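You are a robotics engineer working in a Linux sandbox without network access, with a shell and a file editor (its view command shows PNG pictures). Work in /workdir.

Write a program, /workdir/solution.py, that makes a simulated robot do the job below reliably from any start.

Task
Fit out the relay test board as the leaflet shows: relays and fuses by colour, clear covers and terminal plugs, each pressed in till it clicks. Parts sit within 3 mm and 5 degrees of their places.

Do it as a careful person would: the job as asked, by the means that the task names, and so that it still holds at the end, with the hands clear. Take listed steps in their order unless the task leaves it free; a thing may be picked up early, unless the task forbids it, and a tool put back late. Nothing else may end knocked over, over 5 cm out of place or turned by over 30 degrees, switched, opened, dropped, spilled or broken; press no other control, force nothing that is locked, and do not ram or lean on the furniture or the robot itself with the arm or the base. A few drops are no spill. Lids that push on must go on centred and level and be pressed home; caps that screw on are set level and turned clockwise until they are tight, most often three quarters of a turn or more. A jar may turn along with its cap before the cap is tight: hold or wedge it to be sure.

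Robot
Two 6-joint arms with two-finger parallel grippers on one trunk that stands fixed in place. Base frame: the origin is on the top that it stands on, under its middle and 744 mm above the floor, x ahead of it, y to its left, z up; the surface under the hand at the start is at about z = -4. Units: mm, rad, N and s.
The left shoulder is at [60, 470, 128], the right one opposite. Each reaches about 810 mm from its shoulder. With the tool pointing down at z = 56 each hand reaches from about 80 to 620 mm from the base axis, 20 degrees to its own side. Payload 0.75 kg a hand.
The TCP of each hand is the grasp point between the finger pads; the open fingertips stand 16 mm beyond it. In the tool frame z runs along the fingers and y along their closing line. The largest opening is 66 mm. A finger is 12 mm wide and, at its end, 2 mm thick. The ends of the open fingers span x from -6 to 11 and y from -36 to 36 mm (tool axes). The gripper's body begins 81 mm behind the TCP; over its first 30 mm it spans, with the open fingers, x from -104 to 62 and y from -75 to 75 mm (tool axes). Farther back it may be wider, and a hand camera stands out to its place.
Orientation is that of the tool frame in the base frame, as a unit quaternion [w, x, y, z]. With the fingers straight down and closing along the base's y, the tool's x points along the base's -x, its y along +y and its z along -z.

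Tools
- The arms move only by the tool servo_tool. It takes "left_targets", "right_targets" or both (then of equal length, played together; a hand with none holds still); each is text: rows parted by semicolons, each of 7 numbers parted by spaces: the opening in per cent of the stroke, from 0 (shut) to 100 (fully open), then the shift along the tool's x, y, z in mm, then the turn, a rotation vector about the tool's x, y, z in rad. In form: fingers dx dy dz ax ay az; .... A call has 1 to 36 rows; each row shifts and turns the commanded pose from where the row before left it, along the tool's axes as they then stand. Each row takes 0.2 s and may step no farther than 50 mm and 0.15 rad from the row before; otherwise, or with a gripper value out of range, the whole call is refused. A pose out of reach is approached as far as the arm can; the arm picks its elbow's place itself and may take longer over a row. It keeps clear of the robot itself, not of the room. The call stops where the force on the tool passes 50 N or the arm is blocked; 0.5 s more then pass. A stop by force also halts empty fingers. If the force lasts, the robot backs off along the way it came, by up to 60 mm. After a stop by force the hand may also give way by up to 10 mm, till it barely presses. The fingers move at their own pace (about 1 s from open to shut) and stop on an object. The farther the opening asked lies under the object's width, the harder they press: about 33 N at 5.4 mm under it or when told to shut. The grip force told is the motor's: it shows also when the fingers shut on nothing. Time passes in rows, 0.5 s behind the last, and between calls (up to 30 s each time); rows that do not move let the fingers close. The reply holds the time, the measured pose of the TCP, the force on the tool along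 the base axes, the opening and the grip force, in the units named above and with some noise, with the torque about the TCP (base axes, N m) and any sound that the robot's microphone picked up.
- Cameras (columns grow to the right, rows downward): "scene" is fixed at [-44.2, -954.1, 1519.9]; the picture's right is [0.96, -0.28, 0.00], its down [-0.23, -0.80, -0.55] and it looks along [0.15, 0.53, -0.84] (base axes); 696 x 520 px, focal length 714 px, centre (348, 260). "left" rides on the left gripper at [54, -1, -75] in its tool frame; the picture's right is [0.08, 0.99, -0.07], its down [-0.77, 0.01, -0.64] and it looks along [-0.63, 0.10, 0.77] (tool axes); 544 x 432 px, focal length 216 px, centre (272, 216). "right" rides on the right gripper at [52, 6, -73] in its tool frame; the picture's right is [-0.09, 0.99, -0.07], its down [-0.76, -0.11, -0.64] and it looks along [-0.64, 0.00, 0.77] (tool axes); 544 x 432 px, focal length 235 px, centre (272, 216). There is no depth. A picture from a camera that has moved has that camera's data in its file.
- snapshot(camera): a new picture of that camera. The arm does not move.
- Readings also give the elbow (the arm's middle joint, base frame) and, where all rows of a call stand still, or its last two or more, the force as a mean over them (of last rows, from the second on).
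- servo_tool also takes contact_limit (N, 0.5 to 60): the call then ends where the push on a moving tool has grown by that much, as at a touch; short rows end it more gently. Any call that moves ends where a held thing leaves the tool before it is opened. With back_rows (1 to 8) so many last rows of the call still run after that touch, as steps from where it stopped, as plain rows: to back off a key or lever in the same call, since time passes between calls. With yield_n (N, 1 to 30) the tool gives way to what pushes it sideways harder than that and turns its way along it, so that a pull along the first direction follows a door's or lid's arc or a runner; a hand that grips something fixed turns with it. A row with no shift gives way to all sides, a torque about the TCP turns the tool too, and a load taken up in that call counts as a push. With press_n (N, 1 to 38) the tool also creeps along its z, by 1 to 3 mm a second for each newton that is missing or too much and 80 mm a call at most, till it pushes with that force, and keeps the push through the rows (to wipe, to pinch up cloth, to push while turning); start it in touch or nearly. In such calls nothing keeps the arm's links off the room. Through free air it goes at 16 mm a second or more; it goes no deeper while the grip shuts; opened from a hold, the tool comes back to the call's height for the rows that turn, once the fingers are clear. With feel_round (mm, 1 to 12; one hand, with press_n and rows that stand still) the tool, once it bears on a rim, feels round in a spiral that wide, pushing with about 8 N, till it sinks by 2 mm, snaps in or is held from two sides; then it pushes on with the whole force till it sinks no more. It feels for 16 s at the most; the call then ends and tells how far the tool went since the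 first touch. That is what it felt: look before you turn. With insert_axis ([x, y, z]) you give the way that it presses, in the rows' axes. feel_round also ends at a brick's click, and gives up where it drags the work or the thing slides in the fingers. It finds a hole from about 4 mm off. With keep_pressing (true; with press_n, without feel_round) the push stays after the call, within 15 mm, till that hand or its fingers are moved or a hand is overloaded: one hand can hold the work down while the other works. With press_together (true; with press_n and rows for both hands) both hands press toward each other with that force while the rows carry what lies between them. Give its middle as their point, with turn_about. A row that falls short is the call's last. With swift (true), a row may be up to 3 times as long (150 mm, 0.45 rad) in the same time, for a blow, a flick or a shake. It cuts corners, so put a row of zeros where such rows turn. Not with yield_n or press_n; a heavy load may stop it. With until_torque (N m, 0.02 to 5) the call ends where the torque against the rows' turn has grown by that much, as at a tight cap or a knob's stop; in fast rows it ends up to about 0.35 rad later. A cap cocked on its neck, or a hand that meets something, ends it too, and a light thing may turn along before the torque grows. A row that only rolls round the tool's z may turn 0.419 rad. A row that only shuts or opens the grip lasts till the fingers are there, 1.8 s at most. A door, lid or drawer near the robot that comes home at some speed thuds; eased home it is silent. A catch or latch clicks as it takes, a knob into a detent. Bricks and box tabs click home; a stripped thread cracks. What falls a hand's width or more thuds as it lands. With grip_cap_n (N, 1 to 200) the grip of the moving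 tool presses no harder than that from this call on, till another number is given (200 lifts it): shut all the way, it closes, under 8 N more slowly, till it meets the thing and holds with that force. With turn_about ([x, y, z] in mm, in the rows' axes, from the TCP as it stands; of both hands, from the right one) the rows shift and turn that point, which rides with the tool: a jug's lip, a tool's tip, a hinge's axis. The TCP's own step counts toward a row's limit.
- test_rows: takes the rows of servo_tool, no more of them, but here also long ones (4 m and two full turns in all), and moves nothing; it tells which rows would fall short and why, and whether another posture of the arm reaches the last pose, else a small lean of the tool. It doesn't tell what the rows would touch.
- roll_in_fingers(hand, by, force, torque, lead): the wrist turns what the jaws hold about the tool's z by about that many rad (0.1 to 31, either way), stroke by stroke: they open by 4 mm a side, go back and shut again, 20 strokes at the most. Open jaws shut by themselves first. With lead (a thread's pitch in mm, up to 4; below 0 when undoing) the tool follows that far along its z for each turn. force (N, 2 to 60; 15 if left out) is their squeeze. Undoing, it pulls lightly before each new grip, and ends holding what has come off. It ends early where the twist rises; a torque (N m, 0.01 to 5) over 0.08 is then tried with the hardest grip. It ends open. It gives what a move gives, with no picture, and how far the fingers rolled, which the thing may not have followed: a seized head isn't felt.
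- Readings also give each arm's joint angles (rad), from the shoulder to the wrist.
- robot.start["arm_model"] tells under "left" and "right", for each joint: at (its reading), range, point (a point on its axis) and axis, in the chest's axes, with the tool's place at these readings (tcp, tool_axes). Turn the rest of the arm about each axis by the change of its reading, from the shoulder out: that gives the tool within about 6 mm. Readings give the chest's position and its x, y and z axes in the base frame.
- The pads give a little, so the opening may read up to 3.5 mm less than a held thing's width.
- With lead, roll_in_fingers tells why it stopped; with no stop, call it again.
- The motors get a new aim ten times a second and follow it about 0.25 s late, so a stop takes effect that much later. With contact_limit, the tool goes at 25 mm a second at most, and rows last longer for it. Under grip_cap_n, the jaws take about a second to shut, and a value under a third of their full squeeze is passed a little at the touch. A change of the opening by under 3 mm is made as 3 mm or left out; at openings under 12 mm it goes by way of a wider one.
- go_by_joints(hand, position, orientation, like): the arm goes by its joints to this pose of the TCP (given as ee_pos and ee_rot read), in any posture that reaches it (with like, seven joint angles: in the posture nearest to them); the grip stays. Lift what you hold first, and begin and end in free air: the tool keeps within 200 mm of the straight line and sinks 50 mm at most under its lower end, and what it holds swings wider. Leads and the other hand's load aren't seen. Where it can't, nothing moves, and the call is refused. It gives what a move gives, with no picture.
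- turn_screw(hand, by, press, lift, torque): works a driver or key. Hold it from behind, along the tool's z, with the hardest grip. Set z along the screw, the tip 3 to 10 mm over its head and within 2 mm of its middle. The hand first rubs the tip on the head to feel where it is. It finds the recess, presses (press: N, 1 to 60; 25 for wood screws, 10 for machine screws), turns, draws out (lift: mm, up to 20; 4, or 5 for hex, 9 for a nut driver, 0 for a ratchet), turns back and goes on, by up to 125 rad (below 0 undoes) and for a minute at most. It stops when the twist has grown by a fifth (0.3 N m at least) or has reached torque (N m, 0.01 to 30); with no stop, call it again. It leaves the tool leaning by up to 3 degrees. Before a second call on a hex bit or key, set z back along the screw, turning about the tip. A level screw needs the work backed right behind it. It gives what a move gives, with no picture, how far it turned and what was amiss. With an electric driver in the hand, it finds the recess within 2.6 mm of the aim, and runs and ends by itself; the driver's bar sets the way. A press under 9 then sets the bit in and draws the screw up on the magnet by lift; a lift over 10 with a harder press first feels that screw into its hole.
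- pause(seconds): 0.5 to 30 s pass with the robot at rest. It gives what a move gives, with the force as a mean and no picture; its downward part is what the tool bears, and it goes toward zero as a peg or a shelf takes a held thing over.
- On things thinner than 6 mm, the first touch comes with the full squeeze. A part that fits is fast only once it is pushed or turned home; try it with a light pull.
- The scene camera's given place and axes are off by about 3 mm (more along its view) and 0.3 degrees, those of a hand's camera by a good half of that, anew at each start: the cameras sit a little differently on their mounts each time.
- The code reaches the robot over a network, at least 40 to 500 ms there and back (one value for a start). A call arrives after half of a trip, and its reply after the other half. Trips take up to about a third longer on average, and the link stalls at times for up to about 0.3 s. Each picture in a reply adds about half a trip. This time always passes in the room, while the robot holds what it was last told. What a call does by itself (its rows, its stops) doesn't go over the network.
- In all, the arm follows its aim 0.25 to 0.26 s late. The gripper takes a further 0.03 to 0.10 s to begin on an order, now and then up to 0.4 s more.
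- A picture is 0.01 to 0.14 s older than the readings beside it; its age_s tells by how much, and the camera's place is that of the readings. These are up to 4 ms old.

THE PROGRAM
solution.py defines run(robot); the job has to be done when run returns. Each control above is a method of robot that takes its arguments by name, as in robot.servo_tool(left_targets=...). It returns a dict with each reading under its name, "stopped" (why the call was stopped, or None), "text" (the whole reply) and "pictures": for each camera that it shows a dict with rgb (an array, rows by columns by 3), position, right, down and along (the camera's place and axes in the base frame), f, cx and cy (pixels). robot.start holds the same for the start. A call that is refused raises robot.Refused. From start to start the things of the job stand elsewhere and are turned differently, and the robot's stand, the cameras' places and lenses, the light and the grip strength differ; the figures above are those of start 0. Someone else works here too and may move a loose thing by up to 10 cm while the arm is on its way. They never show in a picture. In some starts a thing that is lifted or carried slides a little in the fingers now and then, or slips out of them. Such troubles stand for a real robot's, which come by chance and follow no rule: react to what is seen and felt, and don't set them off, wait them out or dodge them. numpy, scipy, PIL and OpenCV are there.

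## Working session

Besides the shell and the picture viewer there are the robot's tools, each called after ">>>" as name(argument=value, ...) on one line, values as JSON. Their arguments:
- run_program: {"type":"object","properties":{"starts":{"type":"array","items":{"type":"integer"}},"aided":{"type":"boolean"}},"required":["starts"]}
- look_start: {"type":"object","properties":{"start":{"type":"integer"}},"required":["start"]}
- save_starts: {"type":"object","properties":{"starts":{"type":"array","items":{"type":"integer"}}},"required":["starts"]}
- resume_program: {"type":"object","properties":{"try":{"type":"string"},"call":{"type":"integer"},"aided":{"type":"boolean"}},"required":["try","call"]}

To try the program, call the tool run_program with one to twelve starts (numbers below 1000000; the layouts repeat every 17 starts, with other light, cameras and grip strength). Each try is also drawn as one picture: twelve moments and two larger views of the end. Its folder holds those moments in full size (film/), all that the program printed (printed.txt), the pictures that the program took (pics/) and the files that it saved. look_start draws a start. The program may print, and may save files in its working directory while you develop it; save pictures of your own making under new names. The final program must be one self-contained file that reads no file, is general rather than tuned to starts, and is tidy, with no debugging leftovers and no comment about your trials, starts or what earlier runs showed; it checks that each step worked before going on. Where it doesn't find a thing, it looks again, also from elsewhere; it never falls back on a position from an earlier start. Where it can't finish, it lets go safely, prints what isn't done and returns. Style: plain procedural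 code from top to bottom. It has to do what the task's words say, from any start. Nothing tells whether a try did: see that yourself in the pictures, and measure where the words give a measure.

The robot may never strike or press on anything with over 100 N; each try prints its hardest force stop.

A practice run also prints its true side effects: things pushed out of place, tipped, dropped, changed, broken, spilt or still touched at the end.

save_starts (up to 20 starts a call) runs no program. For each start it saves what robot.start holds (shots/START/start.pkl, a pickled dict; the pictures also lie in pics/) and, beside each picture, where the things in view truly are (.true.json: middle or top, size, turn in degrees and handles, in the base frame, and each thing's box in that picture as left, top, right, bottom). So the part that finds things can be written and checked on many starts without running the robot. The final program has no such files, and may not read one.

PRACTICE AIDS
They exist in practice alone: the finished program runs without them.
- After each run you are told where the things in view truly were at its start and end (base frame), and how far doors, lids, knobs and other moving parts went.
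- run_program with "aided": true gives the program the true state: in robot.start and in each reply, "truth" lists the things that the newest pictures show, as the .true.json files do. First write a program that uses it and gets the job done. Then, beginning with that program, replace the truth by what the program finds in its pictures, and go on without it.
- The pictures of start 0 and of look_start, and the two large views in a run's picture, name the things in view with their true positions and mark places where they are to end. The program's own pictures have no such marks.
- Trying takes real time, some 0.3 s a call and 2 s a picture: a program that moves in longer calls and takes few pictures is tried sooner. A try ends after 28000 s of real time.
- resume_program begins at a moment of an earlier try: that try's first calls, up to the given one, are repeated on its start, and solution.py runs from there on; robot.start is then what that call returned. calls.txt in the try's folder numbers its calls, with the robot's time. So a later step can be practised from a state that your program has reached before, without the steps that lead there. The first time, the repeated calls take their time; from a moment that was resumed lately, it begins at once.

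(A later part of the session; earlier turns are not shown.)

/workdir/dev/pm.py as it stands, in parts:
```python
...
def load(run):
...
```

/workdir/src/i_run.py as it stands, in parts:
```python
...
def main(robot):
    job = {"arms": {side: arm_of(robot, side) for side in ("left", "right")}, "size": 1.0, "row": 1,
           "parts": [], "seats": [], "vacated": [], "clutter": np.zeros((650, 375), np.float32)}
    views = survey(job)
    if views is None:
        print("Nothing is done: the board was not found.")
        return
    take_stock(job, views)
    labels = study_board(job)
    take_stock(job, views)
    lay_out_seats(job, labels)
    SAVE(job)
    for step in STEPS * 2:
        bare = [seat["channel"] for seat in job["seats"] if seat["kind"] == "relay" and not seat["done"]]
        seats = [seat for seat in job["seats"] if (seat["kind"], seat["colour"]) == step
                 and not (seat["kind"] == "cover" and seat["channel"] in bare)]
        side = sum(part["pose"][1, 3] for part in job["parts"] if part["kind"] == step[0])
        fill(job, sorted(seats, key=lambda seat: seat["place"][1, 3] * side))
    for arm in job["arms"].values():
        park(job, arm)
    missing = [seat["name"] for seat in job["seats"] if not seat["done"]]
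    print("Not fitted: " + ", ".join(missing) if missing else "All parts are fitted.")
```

```bash
cd /workdir && cat src/f_parts.py src/g_plan.py
```

```text
# ---------------------------------------------------------------- finding the parts
# seat: x and z of a fitted part on the board. rims: how far above that its foot meets an edge.
# period: the turn after which it is the same again. sure: the score from which a sighting counts.
# grips: for fingers that close along its y and along its x, the tips' x and z and the width to clear.
# top: x and z of the point to press on. lean: how far it tips back in its tray. twins: the turns about
# y and z, at the height "middle", that leave its body's outline the same.
# A part is "astray" if it may lie any way up.

KINDS = {
    "relay": {"faces": relay_faces, "colours": ("blue", "yellow"), "seat": (38.6, 4.65), "rims": (6.5,),
              "period": 360, "sure": 0.85, "grips": ((-3.6, 19, 24.5), (-0.5, 20, 31)), "top": (0, 39.2),
              "lean": 0, "middle": 24, "twins": [(0, 0)]},
    "cover": {"faces": cover_faces, "colours": ("clear",), "seat": (38.6, 11.15), "rims": (33, 5.8),
              "period": 180, "sure": 1.15, "grips": ((0, 22, 33), (0, 22, 39)), "top": (0, 39.3),
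              "lean": 0, "middle": 19.65, "twins": [(0, 0), (90, 0), (180, 0), (270, 0)]},
    "fuse": {"faces": fuse_faces, "colours": ("blue", "red"), "seat": (-5.7, 2.4), "rims": (11.1,),
             "period": 180, "sure": 0.72, "grips": ((0, 19, 29), (0, 21, 9)), "top": (0, 32.2),
             "lean": 0, "middle": 22, "twins": [(0, 0), (180, 0)]},
    "plug": {"faces": plug_faces, "colours": ("green",), "seat": (-44.6, 2.0), "rims": (15.3, 8.8),
             "period": 360, "sure": 0.97, "grips": ((1, 15, 24), (0, 19, 16.6)), "top": (2, 25.2),
             "lean": 3, "middle": 17.26, "twins": list(product((0, 90, 180, 270), (0, 180)))}}


def grown(mask, by):
    return cv2.dilate(np.uint8(mask), np.ones((2 * by + 1,) * 2, np.uint8)) > 0


def bare_bench(view):
    """Where the view shows the bench itself."""
    hues, bench = tone(cv2.blur(view["rgb"], (3, 3)))[..., 1:], view["bench"]
    along = hues @ bench / (bench @ bench)
    return (along > 0.5) & (np.linalg.norm(hues - along[..., None] * bench, axis=2) < 0.3 * np.linalg.norm(bench) * along)


def rests_of(shape):
    """The ways a part can rest on a flat top, upright first, each with its middle over the origin."""
    turns = [about("x", 0), about("y", 90), about("y", -90), about("x", 90), about("x", -90), about("x", 180)]
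    corners = np.vstack([shape["corners"], np.zeros(3)])
    middle = (corners.min(0) + corners.max(0)) / 2
    return [frame(-np.r_[carry(turn, middle)[:2], carry(turn, corners)[:, 2].min()]) @ turn for turn in turns]


def centre_of(part):
    return up(KINDS[part["kind"]]["middle"] * part["shape"]["size"])


def middle_of(part):
    return (part["pose"] @ centre_of(part))[:3, 3]


def apart(one, other):
    return np.linalg.norm((middle_of(one) - middle_of(other))[:2])


def neighbours_of(job, part):
    return [other for other in job["parts"] if apart(part, other) < 125]


def swivelled(part, turn):
    """The part's pose after a turn about its middle, given in the base's axes."""
    return frame(middle_of(part)) @ turn @ frame(-middle_of(part)) @ part["pose"]


def on_board(job, point):
    return np.all(np.abs(carry(inverse(job["board"]), point)[..., :2]) < np.array([69, 117]) * job["size"], -1)


def fixtures(job, board=None):
    """The board and what has been fitted to it, as (mesh, pose) pairs."""
    if "plate" not in job:
        return []
    board = job["board"] if board is None else board
    return [(job["plate"], board)] + [(seat["shape"], board @ seat["place"]) for seat in job["seats"] if seat["done"]]


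def paints_of(view, part):
    """The paint of the part at each pixel, or -1 where it doesn't show."""
    shown, _, paints, _ = draw(view, [(part["shape"], part["pose"])], 1)
    return np.where(view["hidden"], -1, paints[shown])


def share_in_view(view, part):
    at = project(view, carry(part["pose"], part["shape"]["corners"][ConvexHull(part["shape"]["corners"]).vertices]))
    return sample(np.float32(~view["hidden"]), at[None], cv2.BORDER_CONSTANT).mean()


def details_match(view, part):
    """How well a plug's screws and wire holes, or the paler patch of a cover's open side, bear out its pose."""
    paints, tones = paints_of(view, part), tone(view["rgb"])
    own = paints == PAINTS.index(part["colour"])
    if part["kind"] == "plug" and own.any():
        green = np.clip(tones[..., 1] / min(np.median(tones[own, 1]), -0.1), 0, 1)
        return 6 * np.sum(0.7 - green[(paints >= 0) & ~own]) / own.sum()
    if part["kind"] == "cover" and own.any():
        corners = part["shape"]["corners"][-4:]
        rim = np.linspace(corners, np.roll(corners, 1, 0), 10)[1:-1].reshape(-1, 3)
        at = project(view, carry(part["pose"], np.array([0.7 * rim, 1.15 * rim])))
        inner, outer = sample(cv2.blur(tones[..., 2], (3, 3)), at)
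        within = sample(np.float32(~grown(~own, 1)), at, cv2.BORDER_CONSTANT).min(0)
        return np.mean(within * np.clip((outer - inner) / 0.08, -1, 1))
    return 0.0


def best_turn(view, part, period, reach, firmness, keep):
    """The best fit of a part near its pose, however it is turned about the upright."""
    part = dict(part, score=-1.0)
    for yaws, span in ((range(0, period, 30), reach), (range(0, period, 90), 2), (range(15, period, 15), 2)):
        guesses = [swivelled(part, about("z", yaw)) for yaw in yaws]
        part = max(part, {**part, **search(view, part["shape"], guesses, span, firmness, keep)}, key=score_of)
        if part["quality"] < 0.1:
            break
    return part


def weighed(views, part, pose, firmness):
    """The part, fitted from this pose to each view in turn and scored by them all."""
    marks = []
    for view in views[::-1]:
        part = {**part, **track(view, part["shape"], pose, 4 * (len(views) - 1), firmness)}
        marks.append((part["score"], details_match(view, part)))
    score, details = np.mean(marks, 0)
    return dict(part, score=score, details=details)


def likeliest(parts):
    return max(parts, key=lambda part: part["score"] + part["details"])


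def identify(job, views, point, kind, colour, astray, expected=False):
    """The part of this kind that the views show at a point, if any."""
    views, facts = [window(view, point, 55) for view in views], KINDS[kind]
    view, shape = views[0], job["shapes"][kind, colour]
    reach = (14 if kind == "cover" else 11) * view["f"] / np.linalg.norm(point - view["pose"][:3, 3])
    ground = job["board"][2, 3] + 8 if on_board(job, point) else job["floor"]
    firmness = spread((6, 6, 8), (10, 10, 12)) if astray else spread((6, 6, 3), (1, 1, 12))
    parts, keep = [], 3 + expected * (1 if astray else 6)
    for rest in rests_of(shape) if astray else [about("y", facts["lean"])]:
        part = {"kind": kind, "colour": colour, "shape": shape, "pose": rest, "astray": astray, "seen": 1, "tried": []}
        height = middle_of(part)[2]
        part["pose"] = frame(ray_to_height(view, project(view, point), ground + height) - middle_of(part)) @ rest
        parts.append(best_turn(view, part, 360 if astray else facts["period"], reach, firmness, keep))
    best = likeliest(weighed(views, part, part["pose"], firmness) for part in parts)
    twins = [best["pose"] @ centre_of(best) @ about("y", y) @ about("z", z) @ inverse(centre_of(best))
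             for y, z in facts["twins"][1:] if astray or y == 0]
    best = likeliest([best] + [weighed(views, best, pose, firmness) for pose in twins])
    leans = [swivelled(best, frame(axes=rotation((x, y, 0)))) for x, y in circle(0, 0, 0.4, 6) if len(views) > 1]
    best = likeliest([best] + [weighed(views, best, pose, firmness) for pose in leans])
    if best["score"] < facts["sure"] - 0.12 * (astray or expected) or share_in_view(view, best) < 0.7:
        return None
    own = paints_of(view, best) == PAINTS.index(colour)
    colour = max(facts["colours"], key=lambda name: view["maps"][PAINTS.index(name)][own].sum())
    return dict(best, colour=colour, shape=job["shapes"][kind, colour])


def spot_parts(job, view, around, radius, kinds=tuple(KINDS), astray=False):
    """The loose parts that a view shows within this distance of a point, but for those that are known."""
    maps, level = paint_maps(view), job["floor"] + 24
    shown, _, paints, _ = draw(view, fixtures(job), 1)
    sight = unit(CELLS + (0, 0, level) - view["pose"][:3, 3])
    near = (np.linalg.norm(CELLS[..., :2] - around[:2], axis=2) < radius) & (sight[..., 2] < -0.6)
    explained = view["hidden"] | bare_bench(view)
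    if job["parts"]:
        explained |= grown(draw(view, [(part["shape"], part["pose"]) for part in job["parts"]], 1)[0] >= 0, 4)
    found = []
    for paint, colour in (("yellow",) * 2, ("red",) * 2, ("blue",) * 2, ("copper", "blue"), ("green",) * 2, ("clear",) * 2):
        suspects = [kind for kind in kinds if PAINTS.index(paint) in job["shapes"].get((kind, colour), {"paint": []})["paint"]]
        alike = [PAINTS.index(name) for name in (paint, "clear", "laminate" if paint == "green" else "copper")]
        fixed, tried = grown(np.isin(paints[shown], alike) if astray else shown >= 0, 3), ~near
        for _ in range((4 if astray else 9) * bool(suspects)):
            plan = from_above(view, maps[PAINTS.index(paint)] * ~(explained | fixed), level)
            plan = cv2.GaussianBlur(plan, (0, 0), 2.4 if paint == "clear" else 1) * ~tried
            if plan.max() < {"clear": 0.5, "green": 0.4, "copper": 0.3}.get(paint, 0.17):
                break
            point = CELLS[np.unravel_index(plan.argmax(), plan.shape)] + (0, 0, level)
            tried |= np.linalg.norm(CELLS[..., :2] - point[:2], axis=2) < 22
            parts = list(filter(None, (identify(job, [view], point, kind, colour, astray) for kind in suspects)))
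            if parts:
                found.append(max(parts, key=score_of))
                explained |= grown(paints_of(view, found[-1]) >= 0, 1)
    return found


def note_parts(job, sighted):
    """Puts sighted parts on the list, the best sighting of each."""
    for part in sorted(sighted, key=score_of, reverse=True):
        known = [other for other in job["parts"] if apart(part, other) < 20]
        if known:
            known[0]["seen"] += 1
        else:
            job["parts"].append(part)


def forget(job, part):
    job["parts"] = [other for other in job["parts"] if other is not part]


# ---------------------------------------------------------------- keeping clear of things

CELL = 2.0
CORNER = np.array([-77.5, -647.5])
SWAY = np.vstack([circle(0, 0, radius, 8) for radius in (0, 1.5, 3.5, 6)])
HEADROOM = 62


def survey_clutter(job, views):
    """Maps how tall things may stand: space is free wherever some view sees the bare bench through it."""
    levels = job["floor"] + np.arange(0, 240, 10)
    free, seen = np.zeros((len(levels), *CELLS.shape[:2]), bool), np.zeros(CELLS.shape[:2], bool)
    for view in views:
        paint_maps(view)
        bare = np.uint8(~grown(view["hidden"] | ~bare_bench(view), 1))
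        seen |= from_above(view, np.uint8(~view["hidden"]), job["floor"]) > 0
        free |= np.array([from_above(view, bare, z) > 0 for z in levels])
    heights = np.float32(10 * np.cumprod(~free, 0).sum(0) * seen)
    job["bare"] = ~grown(~free[0] | on_board(job, CELLS), 8)
    for part in job["parts"]:
        for other in neighbours_of(job, part):
            cv2.line(heights, *project(PLAN, [middle_of(part), middle_of(other)]).astype(int), 0, 23)
    own_foot = (CELLS[..., 0] < 185) & (np.abs(CELLS[..., 1]) > 340)
    heights[grown(on_board(job, CELLS), 3) | own_foot] = 0
    heights = cv2.dilate(cv2.erode(heights, np.ones((3, 3))), cv2.getStructuringElement(cv2.MORPH_ELLIPSE, (9, 9)))
    job["clutter"] = job["floor"] - 7 + 1.05 * cv2.resize(heights[::-1], None, fx=5 / CELL, fy=5 / CELL)


def clear_ground(job, part):
    """Takes the clutter off the map where a close look has shown a part instead."""
    column, row = ((middle_of(part)[:2] - CORNER) / CELL).astype(int).clip(0, np.array(job["clutter"].shape[::-1]) - 1)
    if job["clutter"][row, column] > job["floor"] + 5:
        cv2.circle(job["clutter"], (column, row), int(55 / CELL), job["floor"] - 7, -1)


def relief(job, without=None):
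    """The height of everything on the bench but one part."""
    things = fixtures(job) + [(part["shape"], part["pose"]) for part in job["parts"] if part is not without]
    tops = []
    for shape, pose in things:
        corners = carry(pose, shape["corners"])
        upward = np.flatnonzero(shape["normals"] @ pose[2, :3] > 0.2)
        tops += [corners[shape["first"][face]:][:shape["counts"][face]] for face in upward]
    heights = np.full_like(job["clutter"], -99)
    for top in sorted(tops, key=lambda top: top[:, 2].max()):
        outline = np.round(((top[:, :2] - CORNER) / CELL - 0.5) * 8).astype(np.int32)
        cv2.fillConvexPoly(heights, outline, float(top[:, 2].max()), shift=3)
    return np.maximum(heights, job["clutter"])


def outline_of(faces, spacing):
    """Points along all edges of a shape."""
    lines = [np.linspace(a, b, int(np.linalg.norm(a - b) / spacing) + 2)
             for face, _ in faces for a, b in zip(face, np.roll(face, 1, 0))]
    return np.unique(np.vstack(lines).round(1), axis=0)


@lru_cache
def hand_outline(width):
    """The fingers, the rail, the camera, the bracket opposite it and the wrist."""
    body = [(-28, 28, 76, -108, -80), (30, 68, 15, -98, -66), (-106, -30, 24, -150, -106), (-38, 38, 38, -230, -108)]
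    faces = knuckle_faces(width) + [face for measures in body for face in box(*measures, "finger")]
    return np.vstack([outline_of(blade_faces(width), 5), outline_of(faces, 14)])


def risk(heights, arm, joints, width, load=np.zeros((0, 3))):
    """How close the arm, its hand and what it holds come to things: 0 when clear, over 40 when they touch."""
    tool, _, places = forward(arm, joints + arm["error"][:6])
    links = np.vstack([np.linspace(places[1], places[2], 14), np.linspace(places[2], places[4], 14)])
    links = (links[:, None] + [(0, 0, -35), (22, 22, -30), (22, -22, -30), (-22, 22, -30), (-22, -22, -30)]).reshape(-1, 3)
    points = np.vstack([carry(true_pose(arm, joints, arm["error"]), np.vstack([hand_outline(round(width)), load])), links])
    points = points[points[:, 2] < 260]
    cells = ((points[:, :2] + SWAY[:, None] - CORNER) / CELL).astype(int).clip(0, np.array(heights.shape[::-1]) - 1)
    depth = np.clip((heights[cells[..., 1], cells[..., 0]] - points[:, 2]) / 4, 0, 1)
    return depth.max(1, initial=0).reshape(4, 8).max(1) @ (30, 10, 4, 1) + 0.5 * depth.sum(1).mean()


def make_room(job, arm):
    """Parks the other arm, if it is out over the bench."""
    for other in job["arms"].values():
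        if other is not arm and not other.get("parked", True):
            park(job, other)


def route(heights, arm, target, load):
    """The joint readings on the way to a posture, raised by as much as it takes to stay clear."""
    ways = []
    for lift in (0, 0.06, 0.13, 0.25, 0.4, 0.6):
        stops = [joints - (0, lift * (forward(arm, joints)[0][2, 3] < 250), 0, 0, 0, 0) for joints in (arm["joints"], target)]
        stops = [arm["joints"], *stops, target] if lift else stops
        path = [joints for a, b in zip(stops, stops[1:]) for joints in swing(arm, a, b)]
        danger = sum(risk(heights, arm, joints, max(arm["width"], arm["opening"]), load) for joints in path[2:-2])
        ways.append((danger + 20 * lift, path))
        if danger < 1:
            break
    debug("travel", arm["side"], [round(way[0]) for way in ways])
    return min(ways, key=lambda way: way[0])[1]


def travel(job, arm, goal, load=np.zeros((0, 3))):
    """Swings the arm to a pose; false if it doesn't get there, or loses its load."""
    target = posture(arm, goal, 0.02)
    if target is None:
        return False
    make_room(job, arm)
    arm["parked"] = False
    for _ in range(2):
        through = send(arm, led(arm, route(relief(job) + 8, arm, target, load)), free=True)
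        if len(load) and not holding(arm):
            return False
        if through:
            return True
    return np.linalg.norm(gap(arm["pose"], goal)[:3]) < 12


def tool_at(place, yaw=0, pitch=0):
    return frame(place) @ about("z", yaw) @ about("y", pitch) @ DOWN


def park(job, arm):
    travel(job, arm, tool_at((200, 380 * arm["sign"], 275)))
    arm["parked"] = True


def viewpoints(job, arm, target, distance, yaws, pitch):
    """Clear poses from which the hand's camera sees a point beside the fingers, the best first."""
    heights, poses = relief(job) + 10, []
    across = np.cross(unit((target - arm["points"][0]) * (1, 1, 0)), (0, 0, 1))
    for farther, lean, (rank, yaw) in product((0, 40, 90, 150), (0, 12, -12, 24, 36), enumerate(yaws)):
        sight = carry(arm["eye"], (distance + farther) * unit(np.array([0, -0.42, 1])))
        pose = frame(target, rotation(across * np.radians(lean))) @ tool_at((0, 0, 0), yaw, pitch) @ frame(-sight)
        cost = farther / 10 + abs(lean) / 8 + 0.5 * max(rank - 1, 0)
        joints = posture(arm, pose) if sum(other < cost for other, _ in poses) < 12 else None
        if joints is not None:
            poses.append((cost + risk(heights, arm, joints, STROKE) + 0.1 * abs(joints[5] - arm["joints"][5]), pose))
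    return [pose for _, pose in sorted(poses, key=lambda choice: choice[0])]


def look_at(job, arm, target, distance, yaws, pitch=-10):
    arm["opening"] = STROKE
    make_room(job, arm)
    for pose in viewpoints(job, arm, target, distance, yaws, pitch):
        if clears_body(arm, pose):
            travel(job, arm, pose)
            break
    return look(arm)


# ---------------------------------------------------------------- choosing a grasp

PITCHES = (0, 12, -12, 22, -22, 32, -32, 45, -45, 90, -90, 135, -135, 180)


def hold_of(part, grasp):
    """The tool's pose in the part's frame, and the width that the fingers must clear."""
    yaw, pitch = grasp
    x, z, width = np.array(KINDS[part["kind"]]["grips"][yaw // 90 % 2]) * part["shape"]["size"]
    return tool_at((x, 0, z), yaw, pitch) @ frame(-TIP), width


def grasps_at(job, part, pose):
    """For each arm and grasp that can hold the part at this pose: its cost and the opening to use."""
    heights, choices = relief(job, part), {}
    for arm, grasp in product(job["arms"].values(), product((0, 90, 180, 270), PITCHES)):
        hold, width = hold_of(part, grasp)
        lean = tilt(pose @ hold @ DOWN)
        joints = posture(arm, pose @ hold) if lean < 56 else None
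        if joints is not None and posture(arm, up(HEADROOM) @ pose @ hold, 0.04) is not None:
            cost = (lean / 20) ** 2 + (0, 3, 1, 3)[grasp[0] // 90] + 60 * max(0.8 - joints[2], 0) ** 2
            choices[arm["side"], grasp] = min((cost + extra + risk(heights, arm, joints, width + spare), width + spare)
                                              for spare, extra in ((13, 0), (9, 1), (6, 4)))
    return choices


def cheapest(here, there):
    """The cost of the best grasp that works at both places, and that grasp."""
    return min(((here[key][0] + there[key][0], key) for key in here if key in there), default=(np.inf, None))


def resting_places(job, part):
    """Poses in which the part could be put down, to be taken afresh."""
    free = [*job["vacated"], *(CELLS[::6, ::6][job["bare"][::6, ::6]] + (0, 0, job["floor"] - 4))]
    others = [middle_of(other) for other in job["parts"] if other is not part]
    spots = []
    for spot in sorted(free, key=lambda spot: np.linalg.norm(spot - (middle_of(part) + job["board"][:3, 3]) / 2)):
        if len(spots) < 4 and 90 < spot[0] < 440 and all(np.linalg.norm((spot - other)[:2]) > 50 for other in others):
            if all(np.linalg.norm(spot - other) > 100 for other in spots):
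                spots.append(spot)
    rests = [rest for rest in rests_of(part["shape"]) if tilt(rest) < tilt(part["pose"]) - 45
             or rest[2, :3] @ part["pose"][2, :3] > 0.7]
    return [frame(spot) @ about("z", yaw) @ rest for rest in rests for spot in spots for yaw in range(0, 360, 45)]


def usable(job, part, key, pose):
    """Whether the robot agrees that this arm can hold the part there with this grasp."""
    make_room(job, job["arms"][key[0]])
    return clears_body(job["arms"][key[0]], pose @ hold_of(part, key[1])[0])


def cheapest_usable(job, part, here, there, goal):
    """Like cheapest, but strikes out the grasps that the robot can't take up."""
    while True:
        cost, key = cheapest(here, there)
        if key is not None and not usable(job, part, key, part["pose"]):
            del here[key]
        elif key is not None and not usable(job, part, key, goal):
            del there[key]
        else:
            return cost, key


def plan_move(job, part, seat):
    """Where to take a part next: straight to its seat, or else to a place from which that works better."""
    here = grasps_at(job, part, part["pose"])
    places = [seat["place"] @ about("z", yaw) for yaw in range(0, 360, KINDS[part["kind"]]["period"])]
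    ends = sorted(((grasps_at(job, part, job["board"] @ place), place) for place in places), key=lambda end: cheapest(here, end[0])[0])
    best = (np.inf, None)
    for there, place in ends:
        if cheapest(here, there)[0] < best[0]:
            best = min(best, (*cheapest_usable(job, part, here, there, job["board"] @ place), there, place, None), key=lambda move: move[0])
    for rest in resting_places(job, part):
        if best[0] < 45:
            break
        between = grasps_at(job, part, rest)
        onward = 20 + min(150 + tilt(rest), *(cheapest(between, there)[0] for there, _ in ends))
        if cheapest(here, between)[0] + onward < best[0]:
            cost, key = cheapest_usable(job, part, here, between, rest)
            best = min(best, (cost + onward, key, between, None, rest), key=lambda move: move[0])
    if best[1] is None:
        return None
    cost, key, there, place, rest = best
    debug("plan", cost, key, here[key], there[key], "seat" if rest is None else rest[:3, 3])
    return {"arm": job["arms"][key[0]], "grasp": key[1], "take": here[key][1], "leave": there[key][1],
            "place": place, "rest": rest}


def spare_place(job, part, move, origin):
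    """Where to put the held part down: as planned, else on the handiest free spot, else where it came from."""
    if move["rest"] is not None:
        return move["rest"]
    arm, heights, hold = move["arm"], relief(job), inverse(part["held"])
    choices = [(35, origin)]
    for number, rest in enumerate(resting_places(job, part)):
        joints = posture(arm, rest @ hold)
        if joints is not None and posture(arm, up(HEADROOM) @ rest @ hold) is not None:
            choices.append((risk(heights, arm, joints, move["take"]) + number // 8 + abs(joints[5] - arm["joints"][5]), rest))
    return next((rest for _, rest in sorted(choices, key=lambda choice: choice[0]) if clears_body(arm, rest @ hold)), origin)
```

```bash
cd /workdir && cat dev/rec.py dev/build.py dev/lg.sh dev/ev.py; grep -n "LOST\|SLID\|=== fill" runs/017_start9/debug.txt runs/017_start11/debug.txt | cut -c1-160
```

```text
import pickle, time
np.set_printoptions(suppress=True,linewidth=250,precision=2,legacy='1.25')
LIMIT=1700;LOG=[];THINGS=[];T0=time.time()
class Rec:
    def __init__(s,robot): s.r=robot; s.start=robot.start; s.Refused=robot.Refused; LOG.append(('start',robot.start))
    def __getattr__(s,name):
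        def call(**kw):
            if time.time()-T0>LIMIT: raise SystemExit('dev time limit')
            r=getattr(s.r,name)(**kw); c=dict(r); c['args']=kw
            if c.get('pictures'): c['pictures']={k:dict(p,rgb=cv2.imencode('.jpg',p['rgb'],[cv2.IMWRITE_JPEG_QUALITY,97,cv2.IMWRITE_JPEG_SAMPLING_FACTOR,cv2.IMWRITE_JPEG_SAMPLING_FACTOR_444])[1].tobytes()) for k,p in c['pictures'].items()}
            if c.get('truth') and name=='snapshot': THINGS[:]=c['truth']
            LOG.append(('snap' if name=='snapshot' else name,c))
            if name!='snapshot':
                n=[l for l in r['text'].split('\n') if re.search('heard|reach|stop|left the|slip|short|block',l) and not l.startswith(('truth','stops so far'))]
                if n or r['stopped']: debug('  !',r['stopped'],n)
            return r
        return call
def run(robot):
    try: main(Rec(robot))
    except SystemExit as e: print(e)
    finally: debug('end',time.time()-T0,time.process_time());pickle.dump(LOG,open('log.pkl','wb'))
def debug(*a):
    with open('debug.txt','a') as f: print(len(LOG)-1,*[np.round(x,1) if isinstance(x,np.ndarray) else round(float(x),2) if isinstance(x,(float,np.floating)) else x for x in a],file=f)
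def TRUTH(pose):
    T=[t for t in THINGS if 'tray' not in t['name']]
    if not T: return ''
    p=carry(pose,(0,0,17));T.sort(key=lambda t:np.linalg.norm(t['centre']-p));t=T[0]
    return 'T:%s %s y%d t%d'%(t['name'].split()[-1][:3],' '.join('%d'%v for v in t['centre']),wrapped(t['yaw']+90),t['tilt'])
def SAVE(job):
    j=dict(job,arms={s:{k:v for k,v in a.items() if k!='robot'} for s,a in job['arms'].items()});pickle.dump(j,open('job.pkl','wb'))
import sys,glob
F=sorted(glob.glob('/workdir/src/*.py'))
open('/workdir/solution.py','w').write(''.join(open(f).read() for f in F+['/workdir/dev/rec.py']+sys.argv[1:]))
#!/bin/bash
# lg.sh RUN from to [pattern]
awk -v a=$2 -v b=$3 '$1>=a && $1<=b' /workdir/runs/$1/debug.txt | grep -v "^[0-9]*    board\|travel\|every row is\|None \['stops so far[^']*'\]$" | sed "s/'stops so far[^']*',* *//; s/  */ /g; s/\[ /[/g; s/ \]/]/g; s/\([0-9]\)\.\([] ]\)/\1\2/g; s/\(\.[0-9]\)[0-9]\{3,\}/\1/g; s/-0\([] ]\)/0\1/g" | grep -E "${4:-.}" | cut -c1-170
# ev.py RUN... : parts that moved while not in the fingers
exec(open('/workdir/dev/pm.py').read())
for run in sys.argv[1:]:
    L=pickle.load(open('/workdir/runs/%s/log.pkl'%run,'rb'));known=[];out=[];hands=[];last=L[0][1]
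    for k,(t,r) in enumerate(L):
        if 'left_width' in r:
            last=r;hands+=[np.array(r[s+'_ee_pos']) for s in('left','right') if r[s+'_grip_force']>5 and r[s+'_width']>3]
        if t!='snap': continue
        for u in r.get('truth',[]):
            c=np.array(u['centre'])
            if any(q['name']==u['name'] and np.linalg.norm(c-q['centre'])<2.5 and abs(q['tilt']-u['tilt'])<5 for q in known): continue
            known.append(u)
            if k>52 and not any(np.linalg.norm(c-h)<30 for h in hands[-3:]): out.append('%d %s %s t%d'%(k,u['name'],c.astype(int),u['tilt']))
    print(run,'; '.join(out))
runs/017_start9/debug.txt:60:52 === fill blue relay 4 []
runs/017_start9/debug.txt:69:61 LOST [258.  301.1  66.5]
runs/017_start9/debug.txt:78:71 === fill blue relay 4 []
runs/017_start9/debug.txt:101:97 === fill blue relay 1 []
runs/017_start9/debug.txt:126:127 === fill yellow relay 3 []
runs/017_start9/debug.txt:149:154 === fill yellow relay 2 []
runs/017_start9/debug.txt:172:180 === fill clear cover 4 []
runs/017_start9/debug.txt:195:206 === fill clear cover 3 []
runs/017_start9/debug.txt:218:232 === fill clear cover 2 []
runs/017_start9/debug.txt:241:258 === fill clear cover 1 []
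runs/017_start9/debug.txt:264:284 === fill blue fuse 3 []
runs/017_start9/debug.txt:286:309 === fill red fuse 1 []
runs/017_start9/debug.txt:309:336 === fill red fuse 2 []
runs/017_start9/debug.txt:342:375 === fill red fuse 4 []
runs/017_start9/debug.txt:346:378 === fill red fuse 4 []
runs/017_start9/debug.txt:357:389 LOST [ 372.5 -362.7   46.9]
runs/017_start9/debug.txt:366:399 === fill red fuse 4 []
runs/017_start9/debug.txt:383:425 === fill red fuse 4 []
runs/017_start9/debug.txt:406:453 === fill green plug 1 []
runs/017_start9/debug.txt:429:479 === fill green plug 2 []
runs/017_start9/debug.txt:452:505 === fill green plug 3 []
runs/017_start9/debug.txt:477:533 === fill green plug 4 []
runs/017_start11/debug.txt:60:52 === fill blue relay 4 []
runs/017_start11/debug.txt:72:65 LOST [191.8 179.9  45. ]
runs/017_start11/debug.txt:82:77 === fill blue relay 4 []
runs/017_start11/debug.txt:108:107 === fill blue relay 1 []
runs/017_start11/debug.txt:132:134 === fill yellow relay 3 []
runs/017_start11/debug.txt:155:162 === fill yellow relay 2 []
runs/017_start11/debug.txt:181:192 === fill clear cover 4 []
runs/017_start11/debug.txt:208:222 === fill clear cover 3 []
runs/017_start11/debug.txt:234:251 === fill clear cover 2 []
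runs/017_start11/debug.txt:261:281 === fill clear cover 1 []
runs/017_start11/debug.txt:286:310 === fill blue fuse 3 []
runs/017_start11/debug.txt:308:335 === fill red fuse 1 []
runs/017_start11/debug.txt:334:366 === fill red fuse 2 []
runs/017_start11/debug.txt:359:396 === fill red fuse 4 []
runs/017_start11/debug.txt:380:420 === fill green plug 1 []
runs/017_start11/debug.txt:403:446 === fill green plug 2 []
runs/017_start11/debug.txt:426:472 === fill green plug 3 []
runs/017_start11/debug.txt:449:498 === fill green plug 4 []
```

```bash
cd /workdir && sed -i 's/"size": 1.0, "row": 1,/"size": 1.0, "row": 1, "unsecured": 0,/' src/i_run.py && python dev/build.py && dev/lg.sh 017_start9 50 80; echo; dev/lg.sh 017_start11 50 90; echo; dev/lg.sh 017_start9 336 453; python dev/ev.py 017_start9 017_start11
```

```text
52 study 0.67 655.99
52 calibrate [271.3 -35.7 18 6 1.1] [0.2 0.7 -0.1 0.1 1.4 1.6] [0.3 0.2 0.4 -0.3 1.3 1.6] 1.73
52 labels [-461.4 636.6 667 -359.7 251.6 249.5 -344 246.4]
52 stock 16 [('relay', 4, 1.37), ('relay', 4, 1.26), ('relay', 3, 1.23), ('relay', 3, 1.23), ('cover', 6, 1.73), ('cover', 4, 1.82), ('cover', 4, 1.8), ('cover', 4, 1.65)
52 === fill blue relay 4 []
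56 inspect False ('blue', 0.5, 1.1, -171.8, 0.1) T:rel 262 310 24 y-172 t0
58 plan 8.44 ('left', (90, 22)) (4.2, 46.2) (4.21, 46.2) seat
61 near 0.04 0.45 [12.3 8 1.9 0.2 -0.1 2.8] [-11.7 -8.2 -0.9] T:rel 296 347 24 y-172 t0
61 LOST [258 301.1 66.5]
65 look_for [258 301.1 22.4] [(array([292., 347., 24]), 0.6, 1.3, 0.8)]
71 inspect True ('blue', 0.5, 1.0, -172.5, 0.2) T:rel 296 347 24 y-172 t0
71 === fill blue relay 4 []
74 inspect False ('blue', 0.5, 1.0, -144.6, 0.3) T:rel 271 204 24 y-144 t0
76 plan 8.44 ('left', (90, 22)) (4.2, 46.2) (4.21, 46.2) seat
79 near 0.65 1.25 [0.9 0.1 -0.3 -0.2 0.2 0.3] [-1.7 -0.1 0.1] T:rel 271 204 24 y-144 t0
80 down [0.1 -0.1 0.5] [1 -0.7 4.1]

52 study 0.62 622.08
52 calibrate [272.6 -67.5 17.4 7.8 1.1] [-1.1 -0.7 0.3 3.7 2.6 3.3] [-0.4 -0.4 0.4 2.1 2.4 0.5] 3.09
52 labels [-331.8 536.1 463.8 -287.2 192.8 236 -250.8 211.7]
52 stock 16 [('relay', 2, 1.27), ('relay', 3, 1.18), ('relay', 2, 1.17), ('relay', 2, 1.15), ('cover', 3, 1.87), ('cover', 4, 1.69), ('cover', 4, 1.65), ('cover', 4, 1.61
52 === fill blue relay 4 []
56 inspect False ('blue', 0.5, 1.1, 161.0, 0.4) T:rel 201 180 22 y161 t0
60 plan 10.16 ('right', (270, -22)) (5.9, 45.9) (4.21, 45.9) seat
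63 near 0.33 0.87 [0.6 1.8 -0.8 -0.5 0.5 -0.6] [-1.3 -2.1 6.2] T:rel 201 180 22 y161 t0
64 down [-0.1 -1.7 -5.1] [-3.3 -20.8 -0.4]
65 down [1.3 1.8 7.3] [2.7 15.5 -3]
65 LOST [191.8 179.9 45]
70 look_for [191.8 179.9 22] [(array([191., 180., 26]), 0.5, 1.1, 0.5)]
77 inspect True ('blue', 0.5, 1.0, 161.1, 0.8) T:rel 201 180 22 y161 t0
77 === fill blue relay 4 []
83 inspect True ('blue', 0.5, 1.0, 161.1, 0.7) T:rel 201 180 22 y161 t0
86 plan 10.04 ('right', (270, -22)) (5.8, 45.9) (4.21, 45.9) seat
89 near 0.36 0.91 [1.4 2.2 1.1 -0.4 0.7 -1.7] [-0.8 -2.7 4.5] T:rel 201 180 22 y161 t0
90 down [-0.2 0 0.9] [-3.5 -21.4 -1]

336 check 0.41 [-0.5 0.1 0.2 0.3 1.1 0.3] T:fus 262 51 39 y6 t0
336 === fill red fuse 2 []
339 inspect False ('red', 0.5, 1.1, 19.4, 0.7) T:fus 444 -400 21 y20 t0
341 plan 0.0 ('right', (0, 0)) (0.0, 44.1) (0.0, 44.1) seat
344 near 0.46 1.14 [0.2 0.4 -0.6 0.4 -0.4 0.5] [-0.3 -0.5 -0.4] T:fus 444 -400 21 y20 t0
345 down [2 0 -0.4] [1.4 0.5 3.2]
346 down [2.1 -0.1 -0.1] [10.8 2.2 -2.9]
347 down [1.6 -0.2 -0.1] [8.1 1.4 -2.6]
348 grip 30.2 31.11
350 held 0.46 [0 0.1 -0.8 -0.2 -0.4 0.3] T:fus 445 -401 82 y20 t0
353 gauge [-1.7 1.3 18.8 0 1.4 0.1] q 0.44 held [0.3 0.3 -0.4 -0.5 0.4 0.1] F 3.0 T:fus 267 -6 58 y6 t1
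355 gauge [1.5 1.8 10.2 0.4 0.2 -0.5] q 0.42 held [0.4 0.3 -0.5 -0.4 0.6 0.3] F 6.4 T:fus 270 -5 49 y6 t1
358 gauge [0.1 0 9.3 0.2 1.9 0.2] q 0.4 held [1.4 0.2 -0.5 -0.3 3 0.1] F -3.9 T:fus 269 -7 48 y6 t2
361 gauge [0.1 0.6 9.4 0.4 -0.3 -0.5] q 0.38 held [1.4 0.1 -0.5 -0.1 2.9 0.4] F -4.8 T:fus 269 -7 49 y6 t0
363 gauge [0.3 0.5 17.1 0.3 0.3 0] q 0.4 held [1.4 0.2 -0.4 -0.3 3.1 0.2] F -5.5 T:fus 269 -7 56 y6 t0
365 gauge [0.9 0 8.9 0.4 -0.5 -0.1] q 0.38 held [1.6 0.4 -0.8 -0.5 2.7 0] F 5.6 T:fus 270 -7 48 y6 t2
368 gauge [0.8 0.9 8.8 0.2 0.4 -0.4] q 0.36 held [1.7 0.2 -0.8 -0.2 3.1 0.2] F 5.1 T:fus 270 -6 48 y6 t3
369 ! None ['heard: snap']
369 press 9 [1.4 1.1 19] [-0.2 -0.3 -0.2] True 30.2
375 check 0.35 [-0.6 0.2 0 -0.9 2.2 -0.3] T:fus 269 -6 39 y6 t0
375 === fill red fuse 4 []
378 inspect False None T:fus 398 -360 7 y-175 t88
378 === fill red fuse 4 []
381 inspect False ('red', 0.3, 0.9, 5.2, 0.7) T:fus 398 -360 7 y-175 t88
383 plan 0.0 ('right', (0, 0)) (0.0, 44.1) (0.0, 44.1) seat
386 near 0.29 0.79 [0.8 -2.3 4.5 0.5 0.5 -0.6] [-0.1 2.3 -3.5] T:fus 398 -360 7 y-175 t88
387 down [0.3 0 -0.5] [1 0.5 3.7]
388 grip 0.0 31.11
389 LOST [372.5 -362.7 46.9]
393 look_for [372.5 -362.7 22.4] [(array([386., -359., 8]), 0.5, 1.3, 92.1)]
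399 inspect True ('red', 0.5, 1.3, -177.0, 86.3) T:fus 398 -360 7 y-175 t88
399 === fill red fuse 4 []
405 inspect True ('red', 0.5, 1.2, -3.5, 86.1) T:fus 398 -360 7 y-175 t88
409 plan 42.32 ('right', (180, -90)) (1.0, 44.1) (6.0, 44.1) [405 -112.8 3.3]
413 near 0.54 1.27 [0.1 -1.1 -1.7 -0.9 -0.3 -0.1] [0.2 0.6 0.9] T:fus 398 -360 7 y-175 t88
414 down [-0.3 -0.3 -0.8] [1.1 0.7 3.9]
415 grip 30.2 31.11
417 held 0.43 [0.4 0.2 -1.4 -0.4 0.6 -0.1] T:fus 398 -360 69 y-175 t88
425 === fill red fuse 4 []
431 inspect True ('red', 0.5, 1.4, -119.7, 86.9) T:fus 411 -130 3 y-90 t88
433 plan 9.47 ('right', (0, -45)) (4.4, 44.1) (5.0, 44.1) seat
436 near 0.45 0.9 [0.6 -1 -3.2 -0.4 -0.4 1.3] [-2.1 1.8 3.1] T:fus 411 -130 3 y-90 t88
437 down [1.2 0.5 1.4] [-6 -4.2 3.7]
438 grip 30.0 31.11
440 held 0.46 [-1.9 0.3 1.4 -0.1 0.6 -0.3] T:fus 414 -130 67 y-90 t88
444 gauge [-1.3 1.4 17 -0.4 1.5 -0.2] q 0.44 held [-0.7 0.3 2 -0.5 1.5 -0.3] F 5.0 T:fus 281 -122 56 y6 t1
446 gauge [-0.7 0.9 8.1 0.1 -0.1 -0.2] q 0.43 held [-1.1 0.2 2.9 -0.2 1.4 -0.1] F 7.2 T:fus 281 -123 48 y7 t4
447 ! None ['heard: snap']
447 press 9 [-2.1 0 14.3] [0.4 0.3 0.2] True 30.0
453 check 0.57 [-1.7 0.3 1.9 -0.8 -1.9 -0.5] T:fus 282 -123 39 y7 t1
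453 === fill green plug 1 []
017_start9 61 blue relay [296 347  24] t0; 297 red fuse [ 398 -360    7] t88
017_start11 138 fuse tray [ 326 -352    5] t0
```

```bash
cd /workdir && dev/lg.sh 017_start9 284 310; cat > tmp/q.py <<'E'
exec(open('/workdir/dev/pm.py').read())
L=pickle.load(open('/workdir/runs/017_start9/log.pkl','rb'))
for k,(t,r) in enumerate(L):
    if t in('snap','start') and (k<52 or 280<k<320):
        s=[(u['name'][:1],np.round(u['centre']).astype(int).tolist(),int(u['tilt'])) for u in r.get('truth',[]) if 'fuse' in u['name']]
        if s: print(k,s)
E
python tmp/q.py | awk 'NR<3 || NR>12' | cut -c1-220
```

```text
284 check 0.72 [-1.9 0.2 -1 0.1 3.8 0.1] T:rel 310 56 45 y6 t0
284 === fill blue fuse 3 []
288 inspect False ('blue', 0.5, 1.2, 10.5, 3.4) T:fus 370 -233 20 y-170 t5
290 plan 0.03 ('right', (0, 0)) (0.0, 44.1) (0.0, 44.1) seat
293 near 0.51 1.07 [0 -0.3 -0.8 0.1 0.3 -0.2] [-1.2 -0.3 1.6] T:fus 370 -233 20 y-170 t5
294 down [0.4 -0.1 0.1] [-0.4 0 4.1]
295 grip 30.2 31.11
297 held 0.5 [0.2 0.1 0.3 0 1 0.3] T:fus 369 -233 81 y-169 t5
300 gauge [-1 -0.7 18.3 0.1 0.8 0.5] q 0.47 held [0.7 0.3 0.9 -0.3 1.8 -0.3] F 4.2 T:fus 274 -66 57 y-174 t1
302 gauge [-0.1 -0.5 6.6 0 0 0] q 0.47 held [0.8 0.2 0.8 -0.1 1.8 -0.3] F 5.3 T:fus 275 -66 45 y-174 t0
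303 ! None ['heard: snap']
303 press 9 [0.5 3.9 15.6] [-0.2 -0.3 0.5] True 30.2
309 check 0.47 [-0.6 -0.2 1 0.8 0.5 -0.2] T:fus 275 -66 39 y-174 t0
309 === fill red fuse 1 []
0 [('r', [404, -290, 21], 0), ('r', [412, -358, 20], 0), ('b', [370, -233, 20], 5), ('r', [444, -400, 21], 0)]
4 [('r', [404, -290, 21], 0), ('r', [412, -358, 20], 0), ('b', [370, -233, 20], 5), ('r', [444, -400, 21], 0)]
27 [('r', [404, -290, 21], 0), ('r', [412, -358, 20], 0), ('b', [370, -233, 20], 5), ('r', [444, -400, 21], 0)]
30 [('r', [404, -290, 21], 0), ('r', [412, -358, 20], 0), ('b', [370, -233, 20], 5), ('r', [444, -400, 21], 0)]
33 [('r', [404, -290, 21], 0), ('r', [412, -358, 20], 0), ('b', [370, -233, 20], 5), ('r', [444, -400, 21], 0)]
36 [('r', [404, -290, 21], 0), ('r', [412, -358, 20], 0), ('b', [370, -233, 20], 5), ('r', [444, -400, 21], 0)]
39 [('r', [404, -290, 21], 0), ('r', [412, -358, 20], 0), ('b', [370, -233, 20], 5), ('r', [444, -400, 21], 0)]
43 [('r', [404, -290, 21], 0), ('r', [412, -358, 20], 0), ('b', [370, -233, 20], 5), ('r', [444, -400, 21], 0)]
46 [('r', [404, -290, 21], 0), ('r', [412, -358, 20], 0), ('b', [370, -233, 20], 5), ('r', [444, -400, 21], 0)]
49 [('r', [404, -290, 21], 0), ('r', [412, -358, 20], 0), ('b', [370, -233, 20], 5), ('r', [444, -400, 21], 0)]
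284 [('r', [404, -290, 21], 0), ('r', [412, -358, 20], 0), ('b', [370, -233, 20], 5), ('r', [444, -400, 21], 0)]
288 [('r', [404, -290, 21], 0), ('r', [412, -358, 20], 0), ('b', [370, -233, 20], 5), ('r', [444, -400, 21], 0)]
293 [('r', [404, -290, 21], 0), ('r', [412, -358, 20], 0), ('b', [370, -233, 20], 5), ('r', [444, -400, 21], 0)]
297 [('r', [404, -290, 21], 0), ('r', [398, -360, 7], 88), ('b', [369, -233, 81], 5), ('r', [444, -400, 21], 0)]
300 [('r', [404, -290, 21], 0), ('r', [398, -360, 7], 88), ('b', [274, -66, 57], 1), ('r', [444, -400, 21], 0)]
302 [('r', [404, -290, 21], 0), ('r', [398, -360, 7], 88), ('b', [275, -66, 45], 0), ('r', [444, -400, 21], 0)]
309 [('r', [404, -290, 21], 0), ('r', [398, -360, 7], 88), ('b', [275, -66, 39], 0), ('r', [444, -400, 21], 0)]
312 [('r', [404, -290, 21], 0), ('r', [398, -360, 7], 88), ('b', [275, -66, 39], 0), ('r', [444, -400, 21], 0)]
317 [('r', [404, -290, 21], 0), ('r', [398, -360, 7], 88), ('b', [275, -66, 39], 0), ('r', [444, -400, 21], 0)]
```

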